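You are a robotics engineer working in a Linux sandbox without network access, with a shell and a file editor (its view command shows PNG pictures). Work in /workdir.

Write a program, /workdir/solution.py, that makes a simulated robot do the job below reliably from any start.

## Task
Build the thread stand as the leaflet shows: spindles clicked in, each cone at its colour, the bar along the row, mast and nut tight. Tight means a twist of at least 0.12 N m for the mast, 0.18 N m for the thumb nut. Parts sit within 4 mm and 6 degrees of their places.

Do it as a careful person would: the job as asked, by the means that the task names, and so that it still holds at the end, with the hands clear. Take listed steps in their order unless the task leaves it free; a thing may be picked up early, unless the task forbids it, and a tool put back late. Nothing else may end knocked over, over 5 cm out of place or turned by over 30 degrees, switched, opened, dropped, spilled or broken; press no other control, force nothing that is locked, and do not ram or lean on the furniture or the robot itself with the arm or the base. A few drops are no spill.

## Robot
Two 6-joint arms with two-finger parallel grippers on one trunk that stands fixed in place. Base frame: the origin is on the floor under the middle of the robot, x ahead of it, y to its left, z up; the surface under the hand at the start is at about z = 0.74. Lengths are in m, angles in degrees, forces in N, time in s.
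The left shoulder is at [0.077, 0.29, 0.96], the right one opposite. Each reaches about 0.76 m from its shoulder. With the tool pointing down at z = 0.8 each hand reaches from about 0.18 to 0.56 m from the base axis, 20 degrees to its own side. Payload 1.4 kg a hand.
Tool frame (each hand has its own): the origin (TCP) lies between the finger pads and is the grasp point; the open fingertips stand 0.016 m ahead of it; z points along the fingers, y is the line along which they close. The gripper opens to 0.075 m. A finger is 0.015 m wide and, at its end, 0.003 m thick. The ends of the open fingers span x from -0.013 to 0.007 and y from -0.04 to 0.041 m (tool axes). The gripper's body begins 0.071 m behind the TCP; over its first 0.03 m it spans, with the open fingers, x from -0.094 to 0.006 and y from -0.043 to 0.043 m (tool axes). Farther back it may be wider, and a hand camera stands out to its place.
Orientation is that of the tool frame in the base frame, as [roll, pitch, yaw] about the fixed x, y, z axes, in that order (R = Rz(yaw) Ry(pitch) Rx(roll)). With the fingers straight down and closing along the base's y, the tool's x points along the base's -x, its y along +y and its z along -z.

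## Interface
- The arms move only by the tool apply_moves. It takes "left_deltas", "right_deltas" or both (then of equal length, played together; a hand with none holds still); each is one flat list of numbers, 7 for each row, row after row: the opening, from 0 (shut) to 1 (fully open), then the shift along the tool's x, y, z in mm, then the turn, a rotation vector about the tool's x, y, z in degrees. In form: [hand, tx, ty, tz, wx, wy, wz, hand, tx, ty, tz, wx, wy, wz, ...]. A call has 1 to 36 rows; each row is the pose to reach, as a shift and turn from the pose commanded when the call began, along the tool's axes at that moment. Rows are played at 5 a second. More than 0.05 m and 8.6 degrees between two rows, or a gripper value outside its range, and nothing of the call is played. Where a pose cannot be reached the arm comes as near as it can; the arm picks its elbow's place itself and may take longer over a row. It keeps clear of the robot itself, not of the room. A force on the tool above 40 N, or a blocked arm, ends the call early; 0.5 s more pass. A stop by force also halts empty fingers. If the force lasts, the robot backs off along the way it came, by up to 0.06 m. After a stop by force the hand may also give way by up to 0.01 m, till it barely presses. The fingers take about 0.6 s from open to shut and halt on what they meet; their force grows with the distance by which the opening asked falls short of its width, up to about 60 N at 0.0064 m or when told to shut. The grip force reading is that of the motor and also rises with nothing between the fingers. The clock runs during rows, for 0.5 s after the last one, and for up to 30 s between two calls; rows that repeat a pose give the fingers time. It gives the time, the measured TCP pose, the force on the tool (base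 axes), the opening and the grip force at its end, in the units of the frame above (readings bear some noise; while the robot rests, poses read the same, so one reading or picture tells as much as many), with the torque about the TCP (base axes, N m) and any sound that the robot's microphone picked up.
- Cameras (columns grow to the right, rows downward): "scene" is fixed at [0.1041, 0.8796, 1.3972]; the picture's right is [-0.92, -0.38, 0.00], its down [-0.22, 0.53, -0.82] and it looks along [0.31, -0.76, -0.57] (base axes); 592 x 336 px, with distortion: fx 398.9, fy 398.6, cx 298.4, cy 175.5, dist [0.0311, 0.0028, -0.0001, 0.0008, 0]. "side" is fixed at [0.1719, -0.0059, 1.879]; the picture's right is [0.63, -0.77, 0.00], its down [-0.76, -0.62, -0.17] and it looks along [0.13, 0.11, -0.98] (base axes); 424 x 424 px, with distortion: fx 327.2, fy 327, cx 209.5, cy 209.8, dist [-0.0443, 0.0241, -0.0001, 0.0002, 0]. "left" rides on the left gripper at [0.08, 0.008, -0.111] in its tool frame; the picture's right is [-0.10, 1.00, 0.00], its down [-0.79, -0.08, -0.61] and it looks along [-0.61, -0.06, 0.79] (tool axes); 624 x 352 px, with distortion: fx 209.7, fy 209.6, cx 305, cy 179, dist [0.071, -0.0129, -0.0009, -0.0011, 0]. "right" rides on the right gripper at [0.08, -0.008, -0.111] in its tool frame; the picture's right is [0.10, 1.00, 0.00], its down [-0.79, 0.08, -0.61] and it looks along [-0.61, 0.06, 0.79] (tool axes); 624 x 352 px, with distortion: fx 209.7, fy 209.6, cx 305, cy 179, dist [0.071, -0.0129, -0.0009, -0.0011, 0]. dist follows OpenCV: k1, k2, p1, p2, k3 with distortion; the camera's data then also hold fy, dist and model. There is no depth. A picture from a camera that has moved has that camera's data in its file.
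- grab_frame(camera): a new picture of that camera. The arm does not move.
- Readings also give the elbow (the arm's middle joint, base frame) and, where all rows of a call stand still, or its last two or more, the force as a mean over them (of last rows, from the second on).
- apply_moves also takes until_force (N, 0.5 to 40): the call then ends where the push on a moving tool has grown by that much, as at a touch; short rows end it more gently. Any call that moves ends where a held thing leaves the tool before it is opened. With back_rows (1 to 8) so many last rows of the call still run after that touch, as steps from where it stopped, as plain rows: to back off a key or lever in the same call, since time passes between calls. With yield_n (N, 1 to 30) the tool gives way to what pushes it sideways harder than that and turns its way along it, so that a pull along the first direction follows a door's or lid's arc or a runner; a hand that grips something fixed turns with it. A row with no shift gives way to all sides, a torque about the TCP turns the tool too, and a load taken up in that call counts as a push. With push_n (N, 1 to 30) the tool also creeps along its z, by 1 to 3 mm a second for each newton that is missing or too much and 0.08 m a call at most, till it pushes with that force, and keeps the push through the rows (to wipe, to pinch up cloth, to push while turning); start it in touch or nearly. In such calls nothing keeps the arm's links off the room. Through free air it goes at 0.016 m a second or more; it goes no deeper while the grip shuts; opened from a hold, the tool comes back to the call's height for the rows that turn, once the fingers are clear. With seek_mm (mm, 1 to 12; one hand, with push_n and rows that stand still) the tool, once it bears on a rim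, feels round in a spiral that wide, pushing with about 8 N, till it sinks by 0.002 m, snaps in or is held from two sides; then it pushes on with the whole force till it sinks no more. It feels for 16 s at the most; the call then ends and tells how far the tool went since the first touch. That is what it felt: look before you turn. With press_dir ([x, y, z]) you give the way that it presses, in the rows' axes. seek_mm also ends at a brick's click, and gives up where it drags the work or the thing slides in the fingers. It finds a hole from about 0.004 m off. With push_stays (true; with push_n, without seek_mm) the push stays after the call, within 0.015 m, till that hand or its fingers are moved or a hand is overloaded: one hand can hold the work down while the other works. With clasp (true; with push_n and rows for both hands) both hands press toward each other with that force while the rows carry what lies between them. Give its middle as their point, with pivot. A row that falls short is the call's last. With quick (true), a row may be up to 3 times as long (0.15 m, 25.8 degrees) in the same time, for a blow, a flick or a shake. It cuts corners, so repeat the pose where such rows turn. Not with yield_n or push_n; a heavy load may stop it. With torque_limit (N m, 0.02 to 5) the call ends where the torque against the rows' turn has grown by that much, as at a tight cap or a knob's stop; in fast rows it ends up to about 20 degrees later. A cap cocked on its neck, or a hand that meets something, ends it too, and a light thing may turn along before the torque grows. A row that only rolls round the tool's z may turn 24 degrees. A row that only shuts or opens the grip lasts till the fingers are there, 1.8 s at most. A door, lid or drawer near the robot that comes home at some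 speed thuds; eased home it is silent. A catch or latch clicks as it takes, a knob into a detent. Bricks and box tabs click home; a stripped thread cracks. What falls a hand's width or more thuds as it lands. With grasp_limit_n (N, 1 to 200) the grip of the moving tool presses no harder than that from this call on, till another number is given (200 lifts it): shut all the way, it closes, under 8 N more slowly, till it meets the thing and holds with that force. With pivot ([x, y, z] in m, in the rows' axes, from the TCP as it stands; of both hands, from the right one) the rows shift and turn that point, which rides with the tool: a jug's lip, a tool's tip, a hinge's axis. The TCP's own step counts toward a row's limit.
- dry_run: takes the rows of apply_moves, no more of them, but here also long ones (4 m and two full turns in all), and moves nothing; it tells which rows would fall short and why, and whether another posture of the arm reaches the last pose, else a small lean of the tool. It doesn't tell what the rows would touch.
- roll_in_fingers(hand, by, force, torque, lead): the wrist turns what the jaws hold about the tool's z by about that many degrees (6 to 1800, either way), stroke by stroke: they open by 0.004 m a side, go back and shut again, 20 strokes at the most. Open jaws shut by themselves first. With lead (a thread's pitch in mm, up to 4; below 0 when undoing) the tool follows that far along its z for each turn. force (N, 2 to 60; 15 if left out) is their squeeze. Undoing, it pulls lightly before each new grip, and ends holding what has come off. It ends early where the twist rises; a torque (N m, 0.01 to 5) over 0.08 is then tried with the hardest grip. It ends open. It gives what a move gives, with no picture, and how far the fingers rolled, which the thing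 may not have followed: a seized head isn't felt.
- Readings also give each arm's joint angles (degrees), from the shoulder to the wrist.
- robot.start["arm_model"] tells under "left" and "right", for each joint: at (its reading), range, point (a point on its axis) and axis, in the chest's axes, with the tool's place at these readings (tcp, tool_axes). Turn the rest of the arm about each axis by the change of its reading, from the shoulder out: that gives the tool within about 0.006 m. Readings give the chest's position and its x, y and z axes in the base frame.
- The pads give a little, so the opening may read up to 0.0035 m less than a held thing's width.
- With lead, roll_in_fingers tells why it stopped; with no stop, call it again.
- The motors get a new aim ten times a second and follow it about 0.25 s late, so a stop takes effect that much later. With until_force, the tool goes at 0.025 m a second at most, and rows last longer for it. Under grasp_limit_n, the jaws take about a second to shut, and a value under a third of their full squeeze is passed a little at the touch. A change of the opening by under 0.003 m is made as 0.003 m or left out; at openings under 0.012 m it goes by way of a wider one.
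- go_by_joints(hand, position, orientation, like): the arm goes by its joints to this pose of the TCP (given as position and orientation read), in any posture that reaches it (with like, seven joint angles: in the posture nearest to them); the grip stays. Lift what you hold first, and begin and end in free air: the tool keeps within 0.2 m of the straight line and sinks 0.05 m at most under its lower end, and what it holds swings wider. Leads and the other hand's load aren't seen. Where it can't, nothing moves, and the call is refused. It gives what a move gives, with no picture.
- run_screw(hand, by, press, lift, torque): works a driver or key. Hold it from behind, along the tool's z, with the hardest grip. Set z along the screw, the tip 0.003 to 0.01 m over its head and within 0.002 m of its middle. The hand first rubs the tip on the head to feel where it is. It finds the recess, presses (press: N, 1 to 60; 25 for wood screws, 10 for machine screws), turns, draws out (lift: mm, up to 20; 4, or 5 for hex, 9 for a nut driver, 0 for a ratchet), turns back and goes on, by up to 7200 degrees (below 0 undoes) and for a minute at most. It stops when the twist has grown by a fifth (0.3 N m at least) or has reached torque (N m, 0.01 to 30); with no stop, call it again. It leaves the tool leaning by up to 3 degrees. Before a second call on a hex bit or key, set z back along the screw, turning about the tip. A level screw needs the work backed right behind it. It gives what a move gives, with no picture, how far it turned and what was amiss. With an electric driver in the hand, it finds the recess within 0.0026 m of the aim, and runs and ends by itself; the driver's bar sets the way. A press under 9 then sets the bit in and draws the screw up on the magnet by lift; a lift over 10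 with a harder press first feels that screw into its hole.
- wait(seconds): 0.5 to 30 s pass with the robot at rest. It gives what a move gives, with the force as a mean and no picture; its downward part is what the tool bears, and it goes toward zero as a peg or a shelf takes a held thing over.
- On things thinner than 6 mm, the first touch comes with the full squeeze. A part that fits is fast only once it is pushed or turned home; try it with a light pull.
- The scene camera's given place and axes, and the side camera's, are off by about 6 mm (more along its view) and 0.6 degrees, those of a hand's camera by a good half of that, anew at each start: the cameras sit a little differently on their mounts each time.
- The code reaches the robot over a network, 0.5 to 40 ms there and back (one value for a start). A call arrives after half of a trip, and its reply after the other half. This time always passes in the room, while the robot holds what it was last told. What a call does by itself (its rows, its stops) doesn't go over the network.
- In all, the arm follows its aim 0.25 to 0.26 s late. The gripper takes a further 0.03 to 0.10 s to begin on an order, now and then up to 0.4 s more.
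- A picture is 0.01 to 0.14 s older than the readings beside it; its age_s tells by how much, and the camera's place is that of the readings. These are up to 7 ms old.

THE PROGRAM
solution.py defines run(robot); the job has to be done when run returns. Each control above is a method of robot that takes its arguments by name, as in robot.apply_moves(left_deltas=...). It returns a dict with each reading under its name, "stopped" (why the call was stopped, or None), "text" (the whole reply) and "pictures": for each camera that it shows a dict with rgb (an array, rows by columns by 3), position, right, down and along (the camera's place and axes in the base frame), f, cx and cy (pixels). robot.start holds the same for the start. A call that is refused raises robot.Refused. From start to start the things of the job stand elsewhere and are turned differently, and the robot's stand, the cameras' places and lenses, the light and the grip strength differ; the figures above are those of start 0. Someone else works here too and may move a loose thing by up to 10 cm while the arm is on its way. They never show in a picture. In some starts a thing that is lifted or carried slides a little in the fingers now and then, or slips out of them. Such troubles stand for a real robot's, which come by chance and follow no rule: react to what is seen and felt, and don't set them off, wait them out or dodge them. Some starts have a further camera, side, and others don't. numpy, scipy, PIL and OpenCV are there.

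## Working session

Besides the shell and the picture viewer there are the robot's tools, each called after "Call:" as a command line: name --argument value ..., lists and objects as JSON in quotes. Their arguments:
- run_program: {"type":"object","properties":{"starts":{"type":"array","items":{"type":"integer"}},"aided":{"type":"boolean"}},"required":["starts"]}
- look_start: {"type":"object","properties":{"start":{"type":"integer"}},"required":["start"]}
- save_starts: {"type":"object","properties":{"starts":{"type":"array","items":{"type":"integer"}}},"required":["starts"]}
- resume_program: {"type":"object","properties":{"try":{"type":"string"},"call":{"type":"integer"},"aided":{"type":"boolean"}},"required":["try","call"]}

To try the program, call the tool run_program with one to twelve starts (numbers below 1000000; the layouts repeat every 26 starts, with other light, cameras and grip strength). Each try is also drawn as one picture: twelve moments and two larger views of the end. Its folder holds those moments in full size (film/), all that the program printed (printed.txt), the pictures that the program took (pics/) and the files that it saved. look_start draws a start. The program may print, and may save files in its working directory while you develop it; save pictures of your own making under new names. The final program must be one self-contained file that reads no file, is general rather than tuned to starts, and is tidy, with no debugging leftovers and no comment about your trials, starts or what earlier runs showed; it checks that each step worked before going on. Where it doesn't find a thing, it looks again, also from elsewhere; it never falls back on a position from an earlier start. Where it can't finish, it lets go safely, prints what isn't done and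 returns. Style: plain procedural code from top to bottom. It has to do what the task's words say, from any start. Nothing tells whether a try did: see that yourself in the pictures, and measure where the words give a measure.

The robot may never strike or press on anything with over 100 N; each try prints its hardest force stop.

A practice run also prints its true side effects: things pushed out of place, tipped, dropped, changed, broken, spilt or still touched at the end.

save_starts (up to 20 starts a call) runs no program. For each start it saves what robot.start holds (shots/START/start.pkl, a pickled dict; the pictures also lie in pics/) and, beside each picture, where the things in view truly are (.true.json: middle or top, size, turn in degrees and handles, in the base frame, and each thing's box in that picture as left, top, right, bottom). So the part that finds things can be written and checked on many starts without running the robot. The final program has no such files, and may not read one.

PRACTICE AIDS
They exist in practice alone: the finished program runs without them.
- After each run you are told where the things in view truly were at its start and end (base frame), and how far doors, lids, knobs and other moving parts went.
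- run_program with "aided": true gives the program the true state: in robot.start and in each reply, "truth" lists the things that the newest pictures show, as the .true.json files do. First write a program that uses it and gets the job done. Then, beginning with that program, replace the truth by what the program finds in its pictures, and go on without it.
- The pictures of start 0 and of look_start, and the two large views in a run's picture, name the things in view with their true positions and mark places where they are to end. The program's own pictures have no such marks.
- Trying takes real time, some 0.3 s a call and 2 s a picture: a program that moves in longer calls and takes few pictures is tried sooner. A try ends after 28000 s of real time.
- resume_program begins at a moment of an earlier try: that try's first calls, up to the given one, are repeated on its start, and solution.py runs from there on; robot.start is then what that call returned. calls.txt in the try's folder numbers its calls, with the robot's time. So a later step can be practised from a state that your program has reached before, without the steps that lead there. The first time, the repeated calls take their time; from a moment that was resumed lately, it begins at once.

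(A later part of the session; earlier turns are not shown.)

Call:
run_program --starts '[1,2,4,19,11,13,14,16]'

```text
start 1: the program ran to its end; ended at 1886 s after 838 calls; force stops 0; side effects: none; picture: runs/043_start1/film.png
truly, at the start (base frame, m): thread stand base middle [0.42, 0.034, 0.755], turned -95.0 degrees; cone dish middle [0.612, -0.39, 0.747], turned -3.0 degrees; cone adapter middle [0.49, 0.332, 0.761], turned 42.0 degrees; yellow thread cone middle [0.413, 0.294, 0.796], turned -100.0 degrees; cone dish middle [0.452, -0.289, 0.747], turned 85.0 degrees; cone adapter middle [0.559, 0.234, 0.761], turned 79.0 degrees; orange thread cone middle [0.3, 0.273, 0.796], turned -170.0 degrees; cone dish middle [0.292, -0.207, 0.747], turned -73.0 degrees; cone adapter middle [0.571, 0.159, 0.761], turned -15.0 degrees; teal thread cone middle [0.453, 0.437, 0.796], turned -162.0 degrees; cone dish middle [0.296, -0.322, 0.747], turned -163.0 degrees; cone adapter middle [0.537, -0.014, 0.761], turned -90.0 degrees; purple thread cone middle [0.317, 0.444, 0.796], turned -152.0 degrees; thread guide bar middle [0.294, 0.025, 0.758], turned -78.0 degrees; spindle middle [0.545, -0.088, 0.799], turned -88.0 degrees; spindle middle [0.547, -0.133, 0.799], turned -88.0 degrees
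truly, at the end (base frame, m): thread stand base middle [0.42, 0.034, 0.755], turned -95.0 degrees; cone dish middle [0.42, -0.022, 0.781], turned 75.0 degrees; cone adapter middle [0.483, 0.306, 0.755], turned -68.0 degrees; yellow thread cone middle [0.413, 0.294, 0.796], turned -100.0 degrees; cone dish middle [0.438, 0.174, 0.781], turned 135.0 degrees; cone adapter middle [0.431, 0.089, 0.809], turned 7.0 degrees; orange thread cone middle [0.3, 0.273, 0.796], turned -170.0 degrees; cone dish middle [0.43, 0.09, 0.781], turned -79.0 degrees; cone adapter middle [0.438, 0.174, 0.809], turned -12.0 degrees; teal thread cone middle [0.453, 0.437, 0.796], turned -162.0 degrees; cone dish middle [0.412, -0.106, 0.781], turned -73.0 degrees; cone adapter middle [0.42, -0.022, 0.809], turned -82.0 degrees; purple thread cone middle [0.317, 0.444, 0.796], turned -152.0 degrees; thread guide bar middle [0.294, 0.025, 0.758], turned -78.0 degrees; spindle middle [0.43, 0.09, 0.806], turned -128.0 degrees; spindle middle [0.412, -0.106, 0.806], turned -124.0 degrees

start 2: the program ran to its end; ended at 1557 s after 709 calls; force stops 0; side effects: none; picture: runs/043_start2/film.png
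truly, at the start (base frame, m): thread stand base middle [0.413, 0.072, 0.755], turned -90.0 degrees; cone dish middle [0.711, -0.237, 0.747], turned 98.0 degrees; cone adapter middle [0.521, 0.217, 0.761], turned -155.0 degrees; yellow thread cone middle [0.269, 0.219, 0.796], turned -99.0 degrees; cone dish middle [0.304, -0.27, 0.747], turned -174.0 degrees; cone adapter middle [0.578, 0.339, 0.761], turned 180.0 degrees; orange thread cone middle [0.395, 0.371, 0.796], turned -19.0 degrees; cone dish middle [0.395, -0.182, 0.747], turned -173.0 degrees; cone adapter middle [0.54, 0.136, 0.761], turned 98.0 degrees; teal thread cone middle [0.533, 0.526, 0.796], turned 35.0 degrees; cone dish middle [0.536, -0.361, 0.747], turned 123.0 degrees; cone adapter middle [0.612, -0.254, 0.761], turned -175.0 degrees; purple thread cone middle [0.387, 0.562, 0.796], turned -146.0 degrees; thread guide bar middle [0.268, -0.011, 0.758], turned -91.0 degrees; spindle middle [0.525, 0.035, 0.799], turned -80.0 degrees; spindle middle [0.533, -0.01, 0.799], turned -80.0 degrees
truly, at the end (base frame, m): thread stand base middle [0.413, 0.072, 0.755], turned -90.0 degrees; cone dish middle [0.711, -0.237, 0.747], turned 98.0 degrees; cone adapter middle [0.521, 0.217, 0.761], turned -155.0 degrees; yellow thread cone middle [0.269, 0.219, 0.796], turned -99.0 degrees; cone dish middle [0.418, 0.128, 0.781], turned 174.0 degrees; cone adapter middle [0.578, 0.339, 0.761], turned 180.0 degrees; orange thread cone middle [0.395, 0.371, 0.796], turned -19.0 degrees; cone dish middle [0.395, -0.182, 0.747], turned -173.0 degrees; cone adapter middle [0.54, 0.136, 0.761], turned 98.0 degrees; teal thread cone middle [0.533, 0.526, 0.796], turned 35.0 degrees; cone dish middle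 [0.536, -0.361, 0.747], turned 123.0 degrees; cone adapter middle [0.612, -0.254, 0.761], turned -175.0 degrees; purple thread cone middle [0.387, 0.562, 0.796], turned -146.0 degrees; thread guide bar middle [0.268, -0.011, 0.758], turned -91.0 degrees; spindle middle [0.419, 0.212, 0.806], turned -53.0 degrees; spindle middle [0.419, 0.128, 0.806], turned -93.0 degrees

start 4: the program ran to its end; ended at 2379 s after 1076 calls; force stops 0; side effects: none; picture: runs/043_start4/film.png
truly, at the start (base frame, m): thread stand base middle [0.395, 0.112, 0.755], turned -86.0 degrees; cone dish middle [0.303, -0.152, 0.747], turned -14.0 degrees; cone adapter middle [0.563, 0.102, 0.761], turned 110.0 degrees; yellow thread cone middle [0.494, 0.411, 0.796], turned -76.0 degrees; cone dish middle [0.372, -0.299, 0.747], turned -166.0 degrees; cone adapter middle [0.519, 0.298, 0.761], turned 50.0 degrees; orange thread cone middle [0.253, 0.313, 0.796], turned 11.0 degrees; cone dish middle [0.421, -0.154, 0.747], turned -55.0 degrees; cone adapter middle [0.61, 0.036, 0.761], turned 142.0 degrees; teal thread cone middle [0.407, 0.55, 0.796], turned 178.0 degrees; cone dish middle [0.527, -0.32, 0.747], turned 174.0 degrees; cone adapter middle [0.625, 0.289, 0.761], turned 48.0 degrees; purple thread cone middle [0.27, 0.422, 0.796], turned -132.0 degrees; thread guide bar middle [0.257, 0.089, 0.758], turned -95.0 degrees; spindle middle [0.527, -0.039, 0.799], turned -72.0 degrees; spindle middle [0.541, -0.082, 0.799], turned -72.0 degrees
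truly, at the end (base frame, m): thread stand base middle [0.394, 0.112, 0.755], turned -86.0 degrees; cone dish middle [0.39, 0.252, 0.781], turned 40.0 degrees; cone adapter middle [0.409, -0.027, 0.809], turned 116.0 degrees; yellow thread cone middle [0.389, 0.252, 0.833], turned -128.0 degrees; cone dish middle [0.409, -0.027, 0.781], turned -119.0 degrees; cone adapter middle [0.389, 0.252, 0.809], turned 42.0 degrees; orange thread cone middle [0.394, 0.169, 0.833], turned -124.0 degrees; cone dish middle [0.395, 0.169, 0.781], turned -75.0 degrees; cone adapter middle [0.403, 0.057, 0.809], turned 178.0 degrees; teal thread cone middle [0.402, 0.057, 0.833], turned 98.0 degrees; cone dish middle [0.404, 0.057, 0.781], turned -109.0 degrees; cone adapter middle [0.395, 0.169, 0.809], turned -11.0 degrees; purple thread cone middle [0.408, -0.025, 0.833], turned 146.0 degrees; thread guide bar middle [0.257, 0.089, 0.758], turned -95.0 degrees; spindle middle [0.396, 0.168, 0.806], turned -86.0 degrees; spindle middle [0.409, -0.027, 0.806], turned -55.0 degrees

start 19: the program ran to its end; ended at 1064 s after 584 calls; force stops 0; side effects: ts spindle0 is still touched; picture: runs/043_start19/film.png
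truly, at the start (base frame, m): thread stand base middle [0.325, 0.146, 0.755], turned -90.0 degrees; cone dish middle [0.209, -0.323, 0.747], turned -9.0 degrees; cone adapter middle [0.531, 0.173, 0.761], turned -139.0 degrees; yellow thread cone middle [0.365, 0.396, 0.796], turned -71.0 degrees; cone dish middle [0.359, -0.243, 0.747], turned 96.0 degrees; cone adapter middle [0.487, 0.442, 0.761], turned 127.0 degrees; orange thread cone middle [0.217, 0.468, 0.796], turned 78.0 degrees; cone dish middle [0.512, -0.217, 0.747], turned -102.0 degrees; cone adapter middle [0.478, 0.312, 0.761], turned -145.0 degrees; teal thread cone middle [0.364, 0.548, 0.796], turned -168.0 degrees; cone dish middle [0.434, -0.048, 0.747], turned -99.0 degrees; cone adapter middle [0.468, 0.153, 0.761], turned -8.0 degrees; purple thread cone middle [0.263, 0.587, 0.796], turned 119.0 degrees; thread guide bar middle [0.211, 0.084, 0.758], turned -82.0 degrees; spindle middle [0.531, 0.047, 0.799], turned -93.0 degrees; spindle middle [0.529, 0.002, 0.799], turned -93.0 degrees
truly, at the end (base frame, m): thread stand base middle [0.325, 0.146, 0.755], turned -90.0 degrees; cone dish middle [0.209, -0.323, 0.747], turned -9.0 degrees; cone adapter middle [0.531, 0.173, 0.761], turned -139.0 degrees; yellow thread cone middle [0.365, 0.396, 0.796], turned -71.0 degrees; cone dish middle [0.359, -0.243, 0.747], turned 96.0 degrees; cone adapter middle [0.487, 0.442, 0.761], turned 127.0 degrees; orange thread cone middle [0.217, 0.468, 0.796], turned 78.0 degrees; cone dish middle [0.512, -0.217, 0.747], turned -102.0 degrees; cone adapter middle [0.478, 0.312, 0.761], turned -145.0 degrees; teal thread cone middle [0.364, 0.548, 0.796], turned -168.0 degrees; cone dish middle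 [0.434, -0.048, 0.747], turned -99.0 degrees; cone adapter middle [0.468, 0.153, 0.761], turned -8.0 degrees; purple thread cone middle [0.263, 0.587, 0.796], turned 119.0 degrees; thread guide bar middle [0.211, 0.084, 0.758], turned -82.0 degrees; spindle middle [0.331, 0.222, 0.813], turned -138.0 degrees; spindle middle [0.528, 0.002, 0.799], turned -93.0 degrees

start 11: the program ran to its end; ended at 1632 s after 796 calls; force stops 0; side effects: ts dish0 is still touched; picture: runs/043_start11/film.png
truly, at the start (base frame, m): thread stand base middle [0.389, -0.042, 0.755], turned -94.0 degrees; cone dish middle [0.261, -0.256, 0.747], turned -92.0 degrees; cone adapter middle [0.517, 0.053, 0.761], turned 139.0 degrees; yellow thread cone middle [0.429, 0.235, 0.796], turned -83.0 degrees; cone dish middle [0.322, -0.416, 0.747], turned -171.0 degrees; cone adapter middle [0.599, -0.159, 0.761], turned 135.0 degrees; orange thread cone middle [0.273, 0.207, 0.796], turned -29.0 degrees; cone dish middle [0.401, -0.307, 0.747], turned 53.0 degrees; cone adapter middle [0.489, 0.147, 0.761], turned 122.0 degrees; teal thread cone middle [0.459, 0.336, 0.796], turned 39.0 degrees; cone dish middle [0.444, -0.416, 0.747], turned -21.0 degrees; cone adapter middle [0.592, 0.028, 0.761], turned -20.0 degrees; purple thread cone middle [0.313, 0.36, 0.796], turned -7.0 degrees; thread guide bar middle [0.278, -0.042, 0.758], turned -89.0 degrees; spindle middle [0.521, -0.062, 0.799], turned -92.0 degrees; spindle middle [0.519, -0.107, 0.799], turned -92.0 degrees
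truly, at the end (base frame, m): thread stand base middle [0.389, -0.042, 0.755], turned -94.0 degrees; cone dish middle [0.214, 0.581, 1.067], turned 33.0 degrees; cone adapter middle [0.517, 0.053, 0.761], turned 139.0 degrees; yellow thread cone middle [0.429, 0.235, 0.796], turned -83.0 degrees; cone dish middle [0.322, -0.416, 0.747], turned -171.0 degrees; cone adapter middle [0.599, -0.159, 0.761], turned 135.0 degrees; orange thread cone middle [0.273, 0.207, 0.796], turned -29.0 degrees; cone dish middle [0.401, -0.307, 0.747], turned 53.0 degrees; cone adapter middle [0.489, 0.147, 0.761], turned 122.0 degrees; teal thread cone middle [0.459, 0.336, 0.796], turned 39.0 degrees; cone dish middle [0.391, -0.098, 0.781], turned 68.0 degrees; cone adapter middle [0.592, 0.028, 0.761], turned -20.0 degrees; purple thread cone middle [0.313, 0.36, 0.796], turned -7.0 degrees; thread guide bar middle [0.278, -0.042, 0.758], turned -89.0 degrees; spindle middle [0.398, 0.014, 0.806], turned -135.0 degrees; spindle middle [0.385, -0.182, 0.806], turned -98.0 degrees

start 13: the program ran to its end; ended at 1257 s after 515 calls; force stops 0; side effects: none; picture: runs/043_start13/film.png
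truly, at the start (base frame, m): thread stand base middle [0.411, -0.032, 0.755], turned -92.0 degrees; cone dish middle [0.284, -0.28, 0.747], turned 86.0 degrees; cone adapter middle [0.523, 0.295, 0.761], turned -4.0 degrees; yellow thread cone middle [0.469, 0.204, 0.796], turned 100.0 degrees; cone dish middle [0.381, -0.39, 0.747], turned -171.0 degrees; cone adapter middle [0.601, 0.267, 0.761], turned 58.0 degrees; orange thread cone middle [0.34, 0.229, 0.796], turned 167.0 degrees; cone dish middle [0.289, -0.369, 0.747], turned 84.0 degrees; cone adapter middle [0.237, 0.189, 0.761], turned -99.0 degrees; teal thread cone middle [0.47, 0.4, 0.796], turned -72.0 degrees; cone dish middle [0.622, -0.45, 0.747], turned -17.0 degrees; cone adapter middle [0.603, 0.085, 0.761], turned 154.0 degrees; purple thread cone middle [0.323, 0.335, 0.796], turned -73.0 degrees; thread guide bar middle [0.304, -0.019, 0.758], turned -98.0 degrees; spindle middle [0.552, 0.001, 0.799], turned -75.0 degrees; spindle middle [0.563, -0.042, 0.799], turned -75.0 degrees
truly, at the end (base frame, m): thread stand base middle [0.411, -0.032, 0.755], turned -93.0 degrees; cone dish middle [0.284, -0.28, 0.747], turned 86.0 degrees; cone adapter middle [0.523, 0.295, 0.761], turned -4.0 degrees; yellow thread cone middle [0.469, 0.204, 0.796], turned 100.0 degrees; cone dish middle [0.381, -0.39, 0.747], turned -171.0 degrees; cone adapter middle [0.601, 0.267, 0.761], turned 58.0 degrees; orange thread cone middle [0.34, 0.229, 0.796], turned 167.0 degrees; cone dish middle [0.289, -0.369, 0.747], turned 84.0 degrees; cone adapter middle [0.237, 0.189, 0.761], turned -99.0 degrees; teal thread cone middle [0.47, 0.4, 0.796], turned -72.0 degrees; cone dish middle [0.622, -0.45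, 0.747], turned -17.0 degrees; cone adapter middle [0.603, 0.085, 0.761], turned 154.0 degrees; purple thread cone middle [0.323, 0.335, 0.796], turned -73.0 degrees; thread guide bar middle [0.304, -0.019, 0.758], turned -98.0 degrees; spindle middle [0.552, 0.001, 0.799], turned -76.0 degrees; spindle middle [0.563, -0.043, 0.799], turned -76.0 degrees

start 14: the program ran to its end; ended at 2021 s after 1030 calls; force stops 0; side effects: none; picture: runs/043_start14/film.png
truly, at the start (base frame, m): thread stand base middle [0.453, -0.076, 0.755], turned -95.0 degrees; cone dish middle [0.317, -0.218, 0.747], turned 113.0 degrees; cone adapter middle [0.669, 0.312, 0.761], turned -58.0 degrees; yellow thread cone middle [0.514, 0.221, 0.796], turned -49.0 degrees; cone dish middle [0.286, -0.328, 0.747], turned 81.0 degrees; cone adapter middle [0.599, 0.058, 0.761], turned -174.0 degrees; orange thread cone middle [0.363, 0.216, 0.796], turned -107.0 degrees; cone dish middle [0.36, -0.417, 0.747], turned 87.0 degrees; cone adapter middle [0.567, 0.353, 0.761], turned 68.0 degrees; teal thread cone middle [0.444, 0.363, 0.796], turned 91.0 degrees; cone dish middle [0.464, -0.362, 0.747], turned 85.0 degrees; cone adapter middle [0.609, 0.295, 0.761], turned -167.0 degrees; purple thread cone middle [0.34, 0.376, 0.796], turned 32.0 degrees; thread guide bar middle [0.328, 0.0, 0.758], turned -99.0 degrees; spindle middle [0.629, -0.048, 0.799], turned -105.0 degrees; spindle middle [0.617, -0.091, 0.799], turned -105.0 degrees
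truly, at the end (base frame, m): thread stand base middle [0.452, -0.075, 0.755], turned -95.0 degrees; cone dish middle [0.462, -0.02, 0.781], turned 98.0 degrees; cone adapter middle [0.205, -0.035, 0.061], turned -138.0 degrees; yellow thread cone middle [0.514, 0.221, 0.796], turned -49.0 degrees; cone dish middle [0.446, -0.216, 0.781], turned 163.0 degrees; cone adapter middle [0.446, -0.216, 0.809], turned 166.0 degrees; orange thread cone middle [0.363, 0.216, 0.796], turned -107.0 degrees; cone dish middle [0.468, 0.064, 0.781], turned 154.0 degrees; cone adapter middle [0.462, -0.02, 0.809], turned -38.0 degrees; teal thread cone middle [0.444, 0.363, 0.796], turned 91.0 degrees; cone dish middle [0.453, -0.132, 0.781], turned 159.0 degrees; cone adapter middle [0.469, 0.064, 0.809], turned 162.0 degrees; purple thread cone middle [0.34, 0.376, 0.796], turned 32.0 degrees; thread guide bar middle [0.328, 0.0, 0.758], turned -99.0 degrees; spindle middle [0.462, -0.02, 0.806], turned -123.0 degrees; spindle middle [0.453, -0.132, 0.806], turned -100.0 degrees

start 16: the program ran to its end; ended at 2924 s after 1486 calls; force stops 0; side effects: none; picture: runs/043_start16/film.png
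truly, at the start (base frame, m): thread stand base middle [0.366, 0.024, 0.755], turned -94.0 degrees; cone dish middle [0.231, -0.241, 0.747], turned -123.0 degrees; cone adapter middle [0.476, 0.069, 0.761], turned -27.0 degrees; yellow thread cone middle [0.39, 0.324, 0.796], turned -67.0 degrees; cone dish middle [0.283, -0.471, 0.747], turned 70.0 degrees; cone adapter middle [0.503, 0.213, 0.761], turned 155.0 degrees; orange thread cone middle [0.273, 0.336, 0.796], turned 82.0 degrees; cone dish middle [0.389, -0.458, 0.747], turned -174.0 degrees; cone adapter middle [0.546, 0.021, 0.761], turned -47.0 degrees; teal thread cone middle [0.395, 0.473, 0.796], turned 113.0 degrees; cone dish middle [0.386, -0.221, 0.747], turned 68.0 degrees; cone adapter middle [0.439, -0.311, 0.761], turned -128.0 degrees; purple thread cone middle [0.244, 0.515, 0.796], turned 21.0 degrees; thread guide bar middle [0.248, 0.086, 0.758], turned -91.0 degrees; spindle middle [0.483, -0.055, 0.799], turned -90.0 degrees; spindle middle [0.483, -0.1, 0.799], turned -90.0 degrees
truly, at the end (base frame, m): thread stand base middle [0.366, 0.024, 0.755], turned -94.0 degrees; cone dish middle [0.376, 0.079, 0.781], turned 18.0 degrees; cone adapter middle [0.382, 0.163, 0.809], turned -23.0 degrees; yellow thread cone middle [0.381, 0.164, 0.833], turned -125.0 degrees; cone dish middle [0.361, -0.116, 0.781], turned 169.0 degrees; orange thread cone middle [0.374, 0.08, 0.833], turned -73.0 degrees; cone dish middle [0.367, -0.032, 0.781], turned -78.0 degrees; cone adapter middle [0.367, -0.032, 0.809], turned -32.0 degrees; teal thread cone middle [0.367, -0.033, 0.833], turned 24.0 degrees; cone dish middle [0.382, 0.163, 0.781], turned 102.0 degrees; cone adapter middle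 [0.361, -0.116, 0.809], turned -90.0 degrees; purple thread cone middle [0.36, -0.115, 0.833], turned -85.0 degrees; thread guide bar middle [0.372, 0.023, 0.974], turned -94.0 degrees; spindle middle [0.376, 0.079, 0.806], turned -114.0 degrees; spindle middle [0.361, -0.116, 0.806], turned -120.0 degrees; spindle middle [0.382, 0.163, 0.806], turned -53.0 degrees
```

```bash
cd /workdir; tail -3 mon.txt; sort -k2 -n mon.txt | tail -1; for s in 1 2 4 19 11 13 14 16; do echo "=== $s"; grep "PRINT\|cpu\|!!" runs/043_start$s/log.txt | grep -v "snap" | cut -c1-200; done
```

```text
=== 1
 628 1379.1 !! heard: thud | stopped in row 6 (left hand): the held thing left the tool; the commanded pose is now the measured one
 629 1379.8 PRINT adapter: stopped in row 6 (left hand): the held thing left the tool; the commanded pose is now the measured one
 700 1537.2 PRINT adapter: no adapter is in sight
 726 1595.9 PRINT adapter: no adapter is in sight
 752 1658.1 PRINT adapter: no adapter is in sight
 780 1740.1 PRINT adapter: the adapter is not where it was
 809 1809.8 PRINT adapter: no adapter is in sight
 838 1886.1 PRINT adapter: no adapter is in sight
 838 1886.1 cpu 166.161334225
=== 2
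 112  266.2 PRINT mast: the mast cannot be lined up
 523 1074.3 PRINT dish: the dish is not where it was
 557 1161.6 PRINT dish: the dish is not where it was
 591 1258.4 PRINT dish: the dish is not where it was
 632 1359.2 PRINT dish: the dish is not where it was
 668 1452.6 PRINT dish: the dish is not where it was
 709 1557.1 PRINT dish: the dish is not where it was
 709 1557.1 cpu 146.30963682
=== 4
 823 1801.2 PRINT cone: the cone is not on its seat
 928 2021.3 PRINT cone: no cone is in sight
 959 2094.6 PRINT cone: no cone is in sight
 987 2163.8 PRINT cone: no cone is in sight
1019 2240.0 PRINT cone: no cone is in sight
1050 2317.0 PRINT cone: no cone is in sight
1076 2378.6 PRINT cone: no cone is in sight
1076 2378.6 cpu 197.728290137
=== 19
 285  653.0 PRINT spindle: the spindle cannot be lined up
 348  735.3 PRINT spindle: the spindle cannot be lined up
 389  795.0 PRINT spindle: the spindle cannot be lined up
 432  858.6 PRINT spindle: the spindle cannot be lined up
 471  915.8 PRINT spindle: the spindle cannot be lined up
 546 1011.6 PRINT spindle: the spindle cannot be lined up
 584 1064.4 PRINT spindle: the spindle cannot be lined up
 584 1064.4 cpu 66.964517354
=== 11
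 580 1086.4 PRINT dish: the dish is not seen in the fingers
 630 1213.3 PRINT dish: the dish is not seen in the fingers
 674 1330.2 PRINT dish: the dish is not seen in the fingers
 709 1418.6 PRINT dish: there is no room to set the dish down
 737 1484.8 PRINT dish: there is no room to set the dish down
 767 1558.7 PRINT dish: there is no room to set the dish down
 796 1632.2 PRINT dish: there is no room to set the dish down
 796 1632.2 cpu 135.714730782
=== 13
 240  593.2 PRINT spindle: the spindle is not where it was
 288  706.0 PRINT spindle: the spindle is not where it was
 336  822.0 PRINT spindle: the spindle is not where it was
 378  921.8 PRINT spindle: the spindle is not where it was
 423 1035.2 PRINT spindle: the spindle is not where it was
 470 1146.9 PRINT spindle: the spindle is not where it was
 515 1257.0 PRINT spindle: the spindle is not where it was
 515 1257.0 cpu 112.787124588
=== 14
 236  563.6 PRINT spindle: stopped in row 5 (left hand): the arm was blocked; the commanded pose is now the measured one
 757 1464.4 PRINT adapter: the adapter cannot be lined up
 798 1523.4 PRINT adapter: the adapter cannot be lined up
 848 1591.2 PRINT adapter: the adapter cannot be lined up
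 874 1678.0 !! heard: thud | stops so far: 1
 879 1701.6 PRINT adapter: the adapter is not where it was
 996 1940.7 PRINT adapter: no adapter is in sight
1030 2021.3 PRINT adapter: no adapter is in sight
1030 2021.3 cpu 168.827606909
=== 16
 985 1999.6 PRINT nut: no nut is in sight
1196 2286.5 PRINT nut: the nut cannot be lined up
1403 2723.4 !! stopped in row 14 (left hand): the held thing left the tool; the commanded pose is now the measured one
1404 2724.1 PRINT nut: stopped in row 14 (left hand): the held thing left the tool; the commanded pose is now the measured one
1486 2923.7 PRINT the thread stand is built
1486 2923.7 cpu 203.050403547tail: cannot open 'mon.txt' for reading: No such file or directory
sort: cannot read: mon.txt: No such file or directory
```

```bash
cd /workdir && cat runs/043_start16/printed.txt | tail -25 | cut -c1-250; grep -v "score\|in rack\|calibrated\|borne" runs/043_start16/log.txt | awk '$1>=880' | cut -c1-170 | head -220
```

```text
 880 1790.7   at 0 [-0.01  0.55  0.31] [ 0.02 -0.88 -2.18]
 883 1796.7   held 0.0518 [-0.19  0.12  0.24] [ 0.19 -0.22 -0.  ]
 883 1796.7 ASSEMBLE cone -0.14 yaw -53 cost 0.2
 886 1811.5   watcher [-218.56 -218.56   82.82] merit 4.5 87
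 888 1811.5   way [  2.13  -0.14 -49.72] miss 14.20 askew [ 0.18 -0.14] hold [-0.48  0.03  0.11] [ 0.19 -0.61 -0.  ]
 891 1815.3   way [ 2.1  -2.59 -6.51] miss 5.60 askew [-0.56 -0.68] hold [-0.39  0.09  0.06] [ 0.18 -0.58 -0.  ]
 894 1817.4   way [-1.21 -0.3  -6.83] miss 1.67 askew [-0.37 -0.59] hold [-0.29  0.08  0.03] [ 0.19 -0.52 -0.  ]
 898 1822.8   DIPPED cone [0. 0.] [ 3.54 -1.49 15.91] [-0.2  0.5 -1.4]
 902 1835.9   lowered to 55.7 [-0.55  0.39 -1.29] [ 1.4  0.7 -1.2]
 903 1838.6   lowered to 36.0 [-0.71 -0.32 -0.04] [ 0.5 -1.1 -0.5]
 906 1844.9   SEATED cone [-0.11 -0.02 -1.98] [ 0.14 -0.84 -0.08]
 906 1844.9 plan cone [237.13 514.33 740.  ] 0.14 cost 0.4
 906 1844.9 TAKE cone purple left pitch 25 lean 0 draw 0 yaw 50
 908 1851.9   at hover [ 3.07 -0.93  2.16]
 910 1854.9   at 30 [1.52 1.53 0.21]
 914 1860.9   at 0 [ 0.94 -0.14 -0.19] [-1.07  2.3  -0.65]
 917 1866.9   held 0.0531 [0.07 0.14 0.26] [ 0.74  0.05 -0.01]
 917 1866.9 ASSEMBLE cone 0.14 yaw -55 cost 0.3
 920 1883.9   watcher [-141.27 -244.69  150.23] merit 3.9 37
 922 1883.9   way [  4.     0.11 -45.91] miss 10.45 askew [-0.07 -0.13] hold [-0.61  0.09  0.43] [ 0.75 -0.28  0.  ]
 925 1887.5   way [ 2.58 -3.52 -0.46] miss 4.49 askew [-1.01 -0.63] hold [-0.92  0.1   0.55] [ 0.75 -0.52 -0.  ]
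 931 1893.9   way [-0.68  0.78 -3.83] miss 0.11 askew [-0.03  0.01] hold [-1.02  0.08  0.69] [ 0.77 -0.6   0.01]
 935 1899.4   DIPPED cone [0. 0.] [ 0.74 -1.17  9.91] [-0.2  0.  -1.6]
 938 1910.0   lowered to 58.6 [-1.78  3.53 -3.81] [ 1.1 -1.2 -1.4]
 939 1912.7   lowered to 36.0 [-1.14  0.31 -0.96] [ 0.1 -0.6 -1. ]
 942 1918.9   SEATED cone [-0.05  0.12 -1.6 ] [-0.25 -0.87 -0.06]
 942 1918.9 plan bar [242.43  87.02 754.  ] 0.0 cost 2.4
 942 1918.9 TAKE bar None right pitch 30 lean 0 draw 0 yaw 90
 948 1939.7   at hover [ 1.48 -1.06  0.01]
 950 1942.9   at 30 [-1.44  0.93 -1.37]
 953 1947.5   at 0 [ 0.14  0.62 -1.27] [ 0.28 -1.08  2.25]
 956 1953.0   held 0.0175 [-0.04  0.03 -0.29] [0.   0.04 0.11]
 956 1953.0 ASSEMBLE bar 0.0 yaw 86 cost 2.2
 958 1965.7   watcher [-141.27  244.69  150.23] merit 2.7 53
 960 1965.7   way [  5.92   2.4  -16.38] miss 4.88 askew [ 0.89 -0.69  1.14] hold [ 0.17  0.07 -0.43] [-0.06  0.03  0.17]
 963 1967.9   way [ 2.1   4.12 -6.59] miss 4.16 askew [ 0.67 -0.63 -0.23] hold [-0.04  0.04 -0.37] [-0.05  0.17  0.16]
 969 1974.2   way [-0.12  0.11 -0.77] miss 0.17 askew [ 0.3  -1.09 -0.29] hold [ 0.27  0.07 -0.48] [-0.05  0.01  0.15]
 975 1980.8   way [ 0.27  0.37 -5.83] miss 0.10 askew [-0.   -0.65 -0.25] hold [ 0.07  0.04 -0.37] [-0.01  0.11  0.18]
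 979 1985.9   DIPPED bar [0. 0.] [ 0.39  1.7  10.55] [-0.1  1.1 -0.8]
 982 1995.6   lowered to 227.0 [-1.14 -0.6   4.7 ] [-0.1 -0.2  0.4]
 985 1999.6   SEATED bar [-0.15  0.31  1.8 ] [-0.22  1.3  -0.27]
 985 1999.6 PRINT nut: no nut is in sight
1019 2076.0 plan nut [ 568.37 -400.69  740.  ] 0.0 cost 1.2
1019 2076.0 TAKE nut None right pitch 35 lean 0 draw 0 yaw -11
1021 2088.1   at hover [4.   4.54 0.39]
1023 2091.7   at 30 [-1.64 -0.17  1.52]
1025 2094.7   at 0 [-0.58  0.71  1.11] [-2.22 -1.33 -2.37]
1028 2100.4   held 0.0241 [0.2  0.   0.22] [ 0.01 -0.29 -0.  ]
1028 2100.4 ASSEMBLE nut 0.0 yaw 87 cost 0.9
1031 2119.8   watcher [-233.25   62.5    64.7 ] merit 5.7 67
1033 2119.8   way [  2.9  -0.4 -22.6] miss 2.23 askew [ 0.2  -0.12] hold [ 1.71 -0.03 -0.35] [-0.   -0.24 -0.01]
1036 2122.1   way [ 0.51  0.55 -6.78] miss 0.26 askew [-0.01 -0.29] hold [ 1.96 -0.01 -0.52] [ 0.02 -0.47 -0.01]
1040 2126.9   DIPPED nut [0. 0.] [-0.02 -0.21  1.36] [ 0.4 -0.1  0.6]
1043 2128.9   way [-0.52 -0.29 -2.37] miss 0.74 askew [ 0.25 -1.42] hold [ 1.54 -0.05 -0.31] [ 0.   -1.19 -0.01]
1047 2132.2   way [ 0.27  0.32 -3.33] miss 0.21 askew [ 0.4  -1.53] hold [ 1.59 -0.07 -0.23] [ 0.03 -1.09 -0.01]
1051 2137.4   DIPPED nut [0. 0.] [-0.16 -1.41  1.47] [0.4 1.3 1.7]
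1054 2139.4   way [ 0.8   2.11 -7.22] miss 1.79 askew [ 0.02 -1.26] hold [ 1.34 -0.08 -0.17] [ 0.01 -1.27 -0.01]
1060 2145.8   way [ 0.29  0.27 -3.67] miss 0.15 askew [ 0.02 -1.58] hold [ 2.14 -0.03 -0.49] [ 0.01 -1.26 -0.  ]
1064 2150.6   DIPPED nut [1.4 0. ] [ 0.01 -1.26 -0.53] [ 0.8 -0.6  0.8]
1067 2152.6   way [ -0.79  -3.6  -10.41] miss 4.37 askew [ 0.14 -1.61] hold [ 1.38 -0.05 -0.23] [ 0.04 -1.12 -0.01]
1070 2154.7   way [ 1.    0.88 -6.06] miss 0.89 askew [0.24 0.02] hold [ 1.93 -0.04 -0.36] [ 0.01 -1.11 -0.01]
1076 2161.1   way [-0.48 -0.92 -4.78] miss 1.34 askew [-0.03  0.08] hold [ 1.65 -0.05 -0.35] [ 0.   -1.36 -0.01]
1082 2167.7   way [ 0.11 -1.41 -6.23] miss 1.71 askew [0.35 0.22] hold [ 1.31 -0.07 -0.11] [ 0.01 -1.17 -0.01]
1088 2174.0   way [ 0.34  0.02 -5.1 ] miss 0.22 askew [0.74 0.12] hold [ 1.42 -0.03 -0.23] [-0.01 -1.26 -0.  ]
1092 2178.9   DIPPED nut [-1.4  0. ] [-0.34  2.39 -2.98] [ 0.6 -0.6  2. ]
1095 2181.0   way [-1.56  1.59 -8.64] miss 2.38 askew [0.35 0.61] hold [ 2.4  -0.04 -0.57] [ 0.   -1.21 -0.  ]
1100 2185.8   way [-0.02 -0.32 -5.23] miss 0.63 askew [ 0.44 -0.46] hold [ 1.46 -0.05 -0.14] [ 0.04 -1.32 -0.01]
1106 2192.2   way [-0.6   1.69 -6.32] miss 1.69 askew [ 0.54 -0.41] hold [ 0.28 -0.03  0.29] [ 0.01 -1.26 -0.01]
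1112 2198.6   way [-0.36 -0.63 -8.52] miss 1.35 askew [-0.31 -0.31] hold [ 1.05 -0.13 -0.05] [ 0.02 -1.59 -0.  ]
1115 2200.4   way [ 0.3  -1.34 -2.25] miss 1.44 askew [ 0.69 -1.08] hold [ 1.6  -0.03 -0.15] [ 0.03 -1.26 -0.01]
1121 2206.7   way [-1.24  1.24 -6.89] miss 1.86 askew [ 0.4  -0.33] hold [ 0.78 -0.11  0.16] [ 0.02 -1.48 -0.  ]
1127 2213.1   way [-0.17 -0.3  -1.53] miss 0.44 askew [ 0.34 -1.17] hold [ 1.61 -0.03 -0.31] [ 0.02 -1.66 -0.01]
1131 2217.9   DIPPED nut [0.  1.3] [ 0.53 -0.84 -1.08] [-0.5 -1.5 -0.2]
1134 2219.9   way [ 2.3  -0.21 -9.97] miss 1.84 askew [ 0.73 -0.85] hold [ 1.38 -0.07 -0.1 ] [ 0.   -1.   -0.01]
1140 2226.3   way [ 1.34 -0.85 -2.37] miss 1.55 askew [ 0.85 -1.37] hold [ 1.69  0.   -0.3 ] [ 0.04 -1.53  0.  ]
1143 2228.4   way [-0.17  1.26 -8.07] miss 1.07 askew [0.11 0.38] hold [ 1.88 -0.05 -0.29] [ 0.02 -1.51 -0.01]
1149 2234.8   way [-0.06  0.18 -3.64] miss 0.24 askew [ 0.54 -0.28] hold [ 1.75 -0.04 -0.26] [ 0.02 -1.39 -0.01]
1153 2239.7   DIPPED nut [ 0.  -1.3] [-1.15 -0.04 -1.22] [-1.4 -0.5 -0.5]
1156 2241.7   way [ -1.85   2.1  -11.64] miss 2.97 askew [0.35 0.03] hold [ 1.26 -0.01 -0.11] [ 0.03 -1.29 -0.  ]
1162 2248.1   way [-0.29  0.68 -3.64] miss 0.71 askew [ 0.33 -1.17] hold [ 2.06 -0.03 -0.39] [ 0.03 -1.53 -0.  ]
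1168 2254.5   way [-0.44  0.76 -3.53] miss 0.87 askew [ 0.51 -1.09] hold [ 1.98 -0.04 -0.35] [ 0.01 -1.39 -0.  ]
1174 2260.9   way [-0.59  0.98 -3.6 ] miss 1.13 askew [ 0.42 -1.02] hold [ 1.94 -0.03 -0.29] [-0.02 -1.51 -0.01]
1180 2267.3   way [-0.63  1.22 -3.34] miss 1.34 askew [ 0.58 -1.05] hold [ 2.03 -0.06 -0.35] [ 0.01 -1.43 -0.01]
1186 2273.7   way [-0.22  1.22 -3.65] miss 1.14 askew [ 0.52 -1.14] hold [ 2.01 -0.03 -0.38] [ 0.02 -1.35 -0.01]
1192 2280.1   way [ 0.48  1.58 -3.79] miss 1.45 askew [ 0.26 -1.31] hold [ 1.93 -0.08 -0.43] [ 0.03 -1.7  -0.01]
1196 2286.5 PRINT nut: the nut cannot be lined up
1197 2288.7 ASSEMBLE nut 0.0 yaw 87 cost 1.0
1203 2316.0   watcher [-233.25   62.5    64.7 ] merit 5.8 63
1205 2316.0   way [  1.52  -1.61 -23.92] miss 3.46 askew [ 0.7  -0.02] hold [ 1.9  -0.08 -0.28] [ 0.01 -1.12 -0.01]
1208 2318.3   way [ 0.98  1.38 -7.23] miss 1.15 askew [0.02 0.16] hold [ 1.81 -0.02 -0.35] [ 0.03 -1.39 -0.  ]
1214 2324.8   way [ 1.55  0.01 -3.52] miss 1.37 askew [ 0.22 -0.37] hold [ 1.82 -0.02 -0.31] [ 0.05 -1.11 -0.  ]
1218 2328.1   way [ 0.35  0.09 -3.54] miss 0.17 askew [-0.29 -0.03] hold [ 1.38 -0.02 -0.21] [ 0.05 -1.6  -0.  ]
1222 2332.9   DIPPED nut [-2.8  0. ] [-0.48  1.31  0.07] [-0.6 -0.1 -1.3]
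1225 2334.9   way [-0.79  1.52 -8.39] miss 1.70 askew [-0.56  0.46] hold [ 1.74 -0.04 -0.3 ] [ 0.03 -1.44 -0.01]
1231 2341.2   way [ 0.02  0.01 -6.9 ] miss 0.50 askew [-0.7   0.05] hold [ 1.51 -0.04 -0.21] [ 0.04 -1.44 -0.  ]
1235 2346.0   DIPPED nut [0. 0.] [-0.31 -0.62  0.56] [ 0.4 -0.1  1.4]
1238 2348.0   way [ -0.09  -0.77 -10.71] miss 1.54 askew [-0.34 -0.34] hold [ 1.22 -0.09 -0.19] [ 0.03 -1.44 -0.01]
1244 2354.4   way [-0.25  0.78 -2.16] miss 0.78 askew [ 0.75 -1.11] hold [ 1.76 -0.05 -0.22] [ 0.02 -1.33 -0.01]
1250 2360.8   way [ 0.12  0.47 -3.33] miss 0.33 askew [ 0.23 -1.09] hold [ 1.53 -0.05 -0.29] [ 0.04 -1.6  -0.01]
1254 2365.8   DIPPED nut [0. 0.] [ 0.09 -0.16  2.92] [ 1.   2.3 -0.2]
1259 2381.7   first stroke 100 [ 0.6   0.3  -0.01] [ 0.9   1.8   1.1  -0.11  0.08  0.02]
1260 2384.2   pull [0.67 0.31 0.29] [-0.2 -3.5 -6. ]
1263 2389.8 TIGHTEN nut left pitch 35 from 8 to -102
1267 2404.6   at hover [ 1.13 -3.75 -0.37]
1269 2406.6   at 30 [ 0.94  0.59 -0.65]
1271 2409.7   at 0 [ 1.05 -0.01 -1.54] [-1.55  1.29  0.33]
1273 2411.6   at 0 [ 0.26  0.3  -1.04] [-1.49  1.02  0.28]
1275 2418.3   stroke [ 1.1  -1.8   0.5   0.16  0.17  0.07] 0.0248 z 3.8 []
1281 2433.1   stroke [ 3.5  -0.8   0.8   0.17  0.21  0.03] 0.0248 z 3.7 []
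1287 2447.8   stroke [ 0.6  -1.2  -0.7   0.11  0.3   0.01] 0.0248 z 3.5 []
1293 2462.5   stroke [ 0.9  -1.7  -0.1   0.13  0.34  0.05] 0.0248 z 3.2 []
1299 2477.2   stroke [ 0.6  -0.8  -0.2   0.13  0.26  0.07] 0.0244 z 2.9 []
1306 2493.6   stroke [ 0.1  -2.   -0.2   0.18  0.32  0.03] 0.0241 z 2.6 []
1312 2508.3   stroke [ 1.9  -1.7   0.5   0.16  0.28  0.08] 0.0241 z 2.3 []
1318 2523.1   stroke [ 1.7  -1.4  -0.5   0.17  0.23  0.05] 0.0238 z 2.0 []
1324 2537.9   stroke [ 1.4  -0.6   0.5   0.06  0.03  0.03] 0.0238 z 1.7 []
1330 2552.6   stroke [ 1.6  -2.4  -0.7   0.04  0.24  0.04] 0.0238 z 1.4 []
1338 2570.4   stroke [ 1.9  -1.3   0.9   0.04  0.12 -0.01] 0.0238 z 1.1 []
1344 2585.1   stroke [ 0.3  -1.5  -0.3   0.    0.16  0.06] 0.0238 z 0.8 []
1350 2599.8   stroke [ 1.4  -0.2  -0.1  -0.02  0.18  0.03] 0.0238 z 0.5 []
1356 2614.5   stroke [ 0.9  -0.2   0.    0.01  0.21  0.  ] 0.0238 z 0.1 []
1362 2629.4   stroke [ 0.    0.9   0.6   0.    0.09 -0.01] 0.0238 z -0.2 []
1368 2644.1   stroke [ 1.5  -1.3  -0.4   0.04  0.18  0.06] 0.0238 z -0.4 []
1375 2660.3   stroke [ 0.1  -1.   -0.2   0.06  0.22  0.02] 0.0238 z -0.7 []
1381 2675.1   stroke [ 0.7  -0.7   0.7  -0.04  0.06  0.05] 0.0238 z -1.0 []
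1387 2689.8   stroke [-0.3  -1.   -0.6   0.01  0.17  0.1 ] 0.0238 z -1.3 []
1396 2709.2   stroke [-1.7  -0.5   0.2   0.15  0.25  0.45] 0.0241 z -1.6 []
1403 2723.4 !! stopped in row 14 (left hand): the held thing left the tool; the commanded pose is now the measured one
1404 2724.1 PRINT nut: stopped in row 14 (left hand): the held thing left the tool; the commanded pose is now the measured one
1439 2808.3 TIGHTEN nut left pitch 35 from 8 to -102
1441 2820.1   at hover [-2.18 -4.13  0.72]
1443 2822.0   at 30 [-0.55 -0.73 -1.78]
1447 2828.2   at 0 [ 0.19  0.66 -0.95] [-2.22  3.5  -0.22]
1449 2834.9   stroke [ 1.3  -0.2   0.8   0.01  0.03  0.09] 0.0244 z -1.8 []
1456 2851.3   stroke [-0.2  -0.1   0.1  -0.03  0.12  0.19] 0.0244 z -1.8 []
1462 2866.0   stroke [ 0.5  -1.6   1.2   0.01  0.08  0.21] 0.0248 z -1.9 []
1468 2880.9   stroke [-1.6   0.2   0.5   0.07  0.12  0.17] 0.0248 z -1.9 []
1474 2895.6   stroke [ 0.8  -1.2   0.5   0.01  0.14  0.28] 0.0248 z -1.9 []
1480 2910.3   stroke [-0.3  -0.3  -0.5   0.03  0.13  0.26] 0.0248 z -1.8 []
1483 2914.2   SEATED nut [-0.08  0.2   1.89] [-0.42 -0.62  0.06]
1486 2923.7 PRINT the thread stand is built
1486 2923.7 cpu 203.050403547
```

View /workdir/runs/043_start16/film.png

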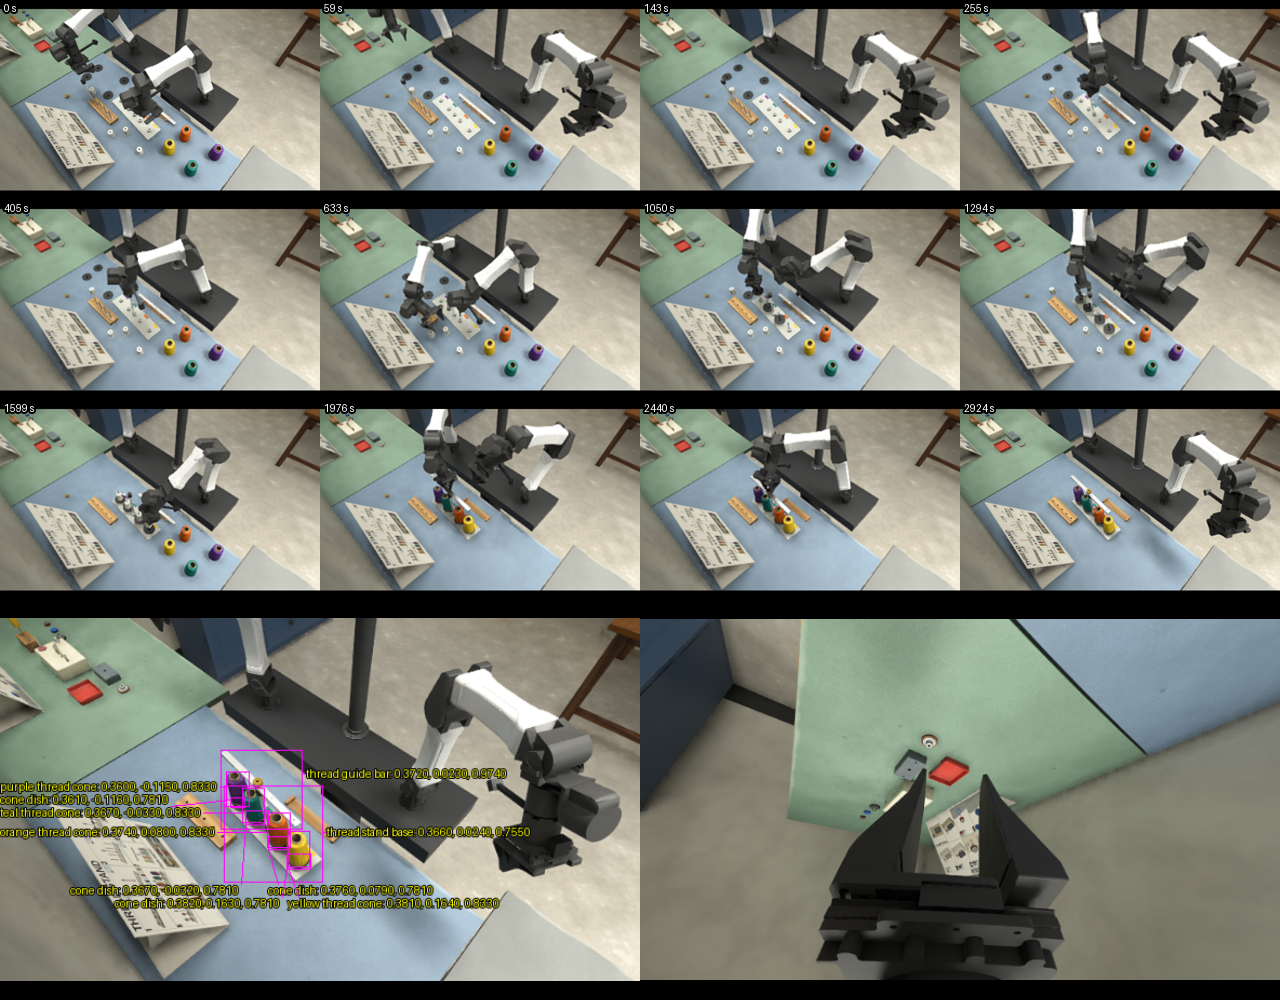

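```bash
cd /workdir && cat > lg.sh <<'E'
#!/bin/bash
# lg.sh run from to [keep]
if [ -z "$4" ]; then grep -v "score\|in rack\|calibrated\|borne" runs/$1/log.txt; else cat runs/$1/log.txt; fi | awk -v a=$2 -v b=$3 '$1>=a && $1<=b' | sed 's/  */ /g; s/\[ /[/g' | cut -c1-170
E
chmod +x lg.sh; echo; ./lg.sh 043_start1 590 632 1; echo; ./lg.sh 043_start2 505 560 1; echo;  ./lg.sh 043_start13 228 242 1; cat u1.py u4.py
```

```text
 591 1297.6 borne adapter 0.75
 591 1297.6 at 30 [-2.46 0.64 0.95]
 594 1302.2 borne adapter 0.71
 594 1302.2 at 0 [0.19 0.31 1.01] [-0.64 -0.41 -5.12]
 597 1308.0 borne adapter 0.78
 597 1308.0 held 0.0295 [0.72 0.25 -0.23] [0.16 1.59 0. ]
 597 1308.0 ASSEMBLE adapter -0.056 yaw -71 cost 0.4
 600 1323.0 watcher [-209.13 -120.74 64.7 ] merit 5.8 160
 602 1323.0 borne base 0.88/0.57 dish 0.50/0.67 spindle 0.78/0.68 adapter 0.79/0.63
 602 1323.0 way [1.45 1.17 -41.11] miss 7.62 askew [1.34 0.1 ] hold [0.92 0.16 -0.22] [0.01 0.24 0.01]
 605 1326.5 borne base 0.87/0.54 dish 0.69/0.67 spindle 0.79/0.70 adapter 0.77/0.45
 605 1326.5 way [-1.81 0.61 -9.62] miss 0.35 askew [1.05 0.78] hold [0.22 0.25 -0.02] [0.07 -0.61 0.01]
 609 1332.5 borne base 0.83/0.52 dish 0.73/0.67 spindle 0.64/0.68 adapter 0.71/0.56
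 609 1332.5 DIPPED adapter [0. 0.] [0.54 0.22 16.27] [0.6 0.6 -0.4]
 613 1345.1 lowered to 81.0 [0.49 -0.1 0.66] [-0.2 -1.2 -0.7]
 614 1347.7 lowered to 63.7 [0.96 -0.87 0.38] [-1. 0.6 0. ]
 615 1350.2 lowered to 46.5 [1.39 -0.61 1.62] [0.1 0.2 -0.3]
 618 1356.5 borne base 0.87 dish 0.38 spindle 0.65 adapter 0.67
 618 1356.5 SEATED adapter [-0.08 0.18 -1.04] [-0.52 0.14 -0.03]
 618 1356.5 plan adapter [503.26 316.37 740. ] -0.14 cost 0.3
 618 1356.5 TAKE adapter None left pitch 20 lean 0 draw 0 yaw -8
 620 1364.8 borne adapter 0.72
 620 1364.8 at hover [3.28 -1.28 2.08]
 622 1368.4 borne adapter 0.62
 622 1368.4 at 30 [-0.25 0.47 0.52]
 624 1371.4 borne adapter 0.72
 624 1371.4 at 0 [-0.53 -0.66 0.51] [-1.58 0.32 -2.64]
 627 1377.3 borne adapter 0.78
 627 1377.3 held 0.03 [1.05 0.09 -0.7 ] [0.1 0.73 0. ]
 627 1377.3 ASSEMBLE adapter -0.14 yaw -20 cost 0.1
 628 1379.1 !! heard: thud | stopped in row 6 (left hand): the held thing left the tool; the commanded pose is now the measured one
 629 1379.8 PRINT adapter: stopped in row 6 (left hand): the held thing left the tool; the commanded pose is now the measured one

 508 1024.7 borne base 0.76/0.67 spindle 0.70/0.47 dish 0.82/0.82
 508 1024.7 DIPPED dish [0. 0.] [0.1 -0.12 14.98] [0.9 0.3 -0.2]
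 512 1038.4 lowered to 77.2 [0.6 0.13 0.81] [1.2 0. 0.4]
 513 1041.3 lowered to 54.6 [0.91 -0.3 0.77] [-0.5 0.2 0.2]
 514 1044.2 lowered to 32.0 [0.56 -0.29 1.24] [-0.2 -0.5 -0.6]
 517 1051.1 borne base 0.87 spindle 0.67 dish 0.73
 517 1051.1 SEATED dish [0.04 -0.2 0.89] [-0.18 0.03 0.07]
 517 1051.1 plan dish [710.29 -239.15 740. ] 0.056 cost 1.2
 517 1051.1 TAKE dish None right pitch 45 lean 0 draw 0 yaw 5
 521 1070.8 borne dish 0.85
 521 1070.8 at hover [1.09 1.33 0.53]
 523 1074.3 borne dish 0.00
 523 1074.3 PRINT dish: the dish is not where it was
 553 1141.0 rack None [541.47 -54.58 740. ] score 0.79 borne 0.98
 553 1141.0 bar None [265.1 -123.39 754. ] score 0.67 borne 0.50
 553 1141.0 cone yellow [269.14 218.41 740. ] score 0.86 borne 0.75
 553 1141.0 cone orange [394.77 369.33 740. ] score 0.86 borne 0.83
 553 1141.0 cone teal [533.39 524.3 740. ] score 0.82 borne 0.61
 553 1141.0 cone purple [387.95 559.46 740. ] score 0.79 borne 0.68
 553 1141.0 dish None [395.1 -183.55 740. ] score 0.97 borne 0.97
 553 1141.0 dish None [535.17 -362.69 740. ] score 0.95 borne 0.96
 553 1141.0 dish None [710.45 -238.42 740. ] score 0.90 borne 0.90
 553 1141.0 adapter None [538.89 134.69 740. ] score 0.92 borne 0.72
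 553 1141.0 adapter None [520.1 215.54 740. ] score 0.92 borne 0.72
 553 1141.0 adapter None [610.44 -254.6 740. ] score 0.91 borne 0.64
 553 1141.0 adapter None [577.48 336.98 740. ] score 0.77 borne 0.64
 553 1141.0 nut None [450.51 -256.84 740. ] score 0.81 borne 0.70
 553 1141.0 mast in rack []
 553 1141.0 spindle in rack []
 553 1141.0 plan dish [710.45 -238.42 740. ] 0.056 cost 1.2
 553 1141.0 TAKE dish None right pitch 45 lean 0 draw 0 yaw 5
 555 1158.0 borne dish 0.85
 555 1158.0 at hover [2.27 1.32 3.75]
 557 1161.6 borne dish 0.14
 557 1161.6 PRINT dish: the dish is not where it was

 228 563.5 borne base 0.91 spindle 0.82
 228 563.5 SEATED spindle [0.04 0.2 -0.01] [-0.13 0.12 0.02]
 228 563.5 plan spindle [548. -42.83 750. ] -0.056 cost 1.7
 228 563.5 TAKE spindle None left pitch 45 lean 0 draw 0 yaw -75
 233 582.1 borne rack 0.87 spindle 0.70
 233 582.1 at hover [-1.54 -5.27 1.65]
 235 585.4 borne rack 0.89 spindle 0.49
 235 585.4 at 30 [-2.38 1.67 -0.24]
 240 593.2 borne rack 0.91 spindle 0.12
 240 593.2 PRINT spindle: the spindle is not where it was
from rp import *
R=Run(sys.argv[1]);S=R.S;ims=[]
for c in eval(sys.argv[2]):
    sg,free,reaches=R.get('fit',c);found=S.fit(sg,free,reaches)
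    part=sg[-1][1][-1];p=S.place_of(part)+[0,0,float(sys.argv[3]) if len(sys.argv)>3 else 0.02]
    for v,_ in sg[-2:]:
        ims.append(around(S,v,[],p,(40,45),4,'%d %s'%(R.call,v.arm.name)))
        ims.append(around(S,v,found,p,(40,45),4,''))
    print(R.call,part.kind,part.slack[:3]*1e3,part.slack[3:]/S.DEG)
show(ims,4)
from rp import *
R=Run(sys.argv[1]);S=R.S;ims=[]
sc=float(sys.argv[3]) if len(sys.argv)>3 else 1
for c in eval(sys.argv[2]):
    sg,free,reaches=R.get('fit',c);found=S.fit(sg,free,reaches)
    ims.append(overlay(S,sg[-1][0],found,sc,None,'%d'%R.call))
    print(R.call,[(t.kind,t.slack[:3]*1e3,t.slack[3:]/S.DEG) for t in sg[-1][1]])
show(ims,2)
```

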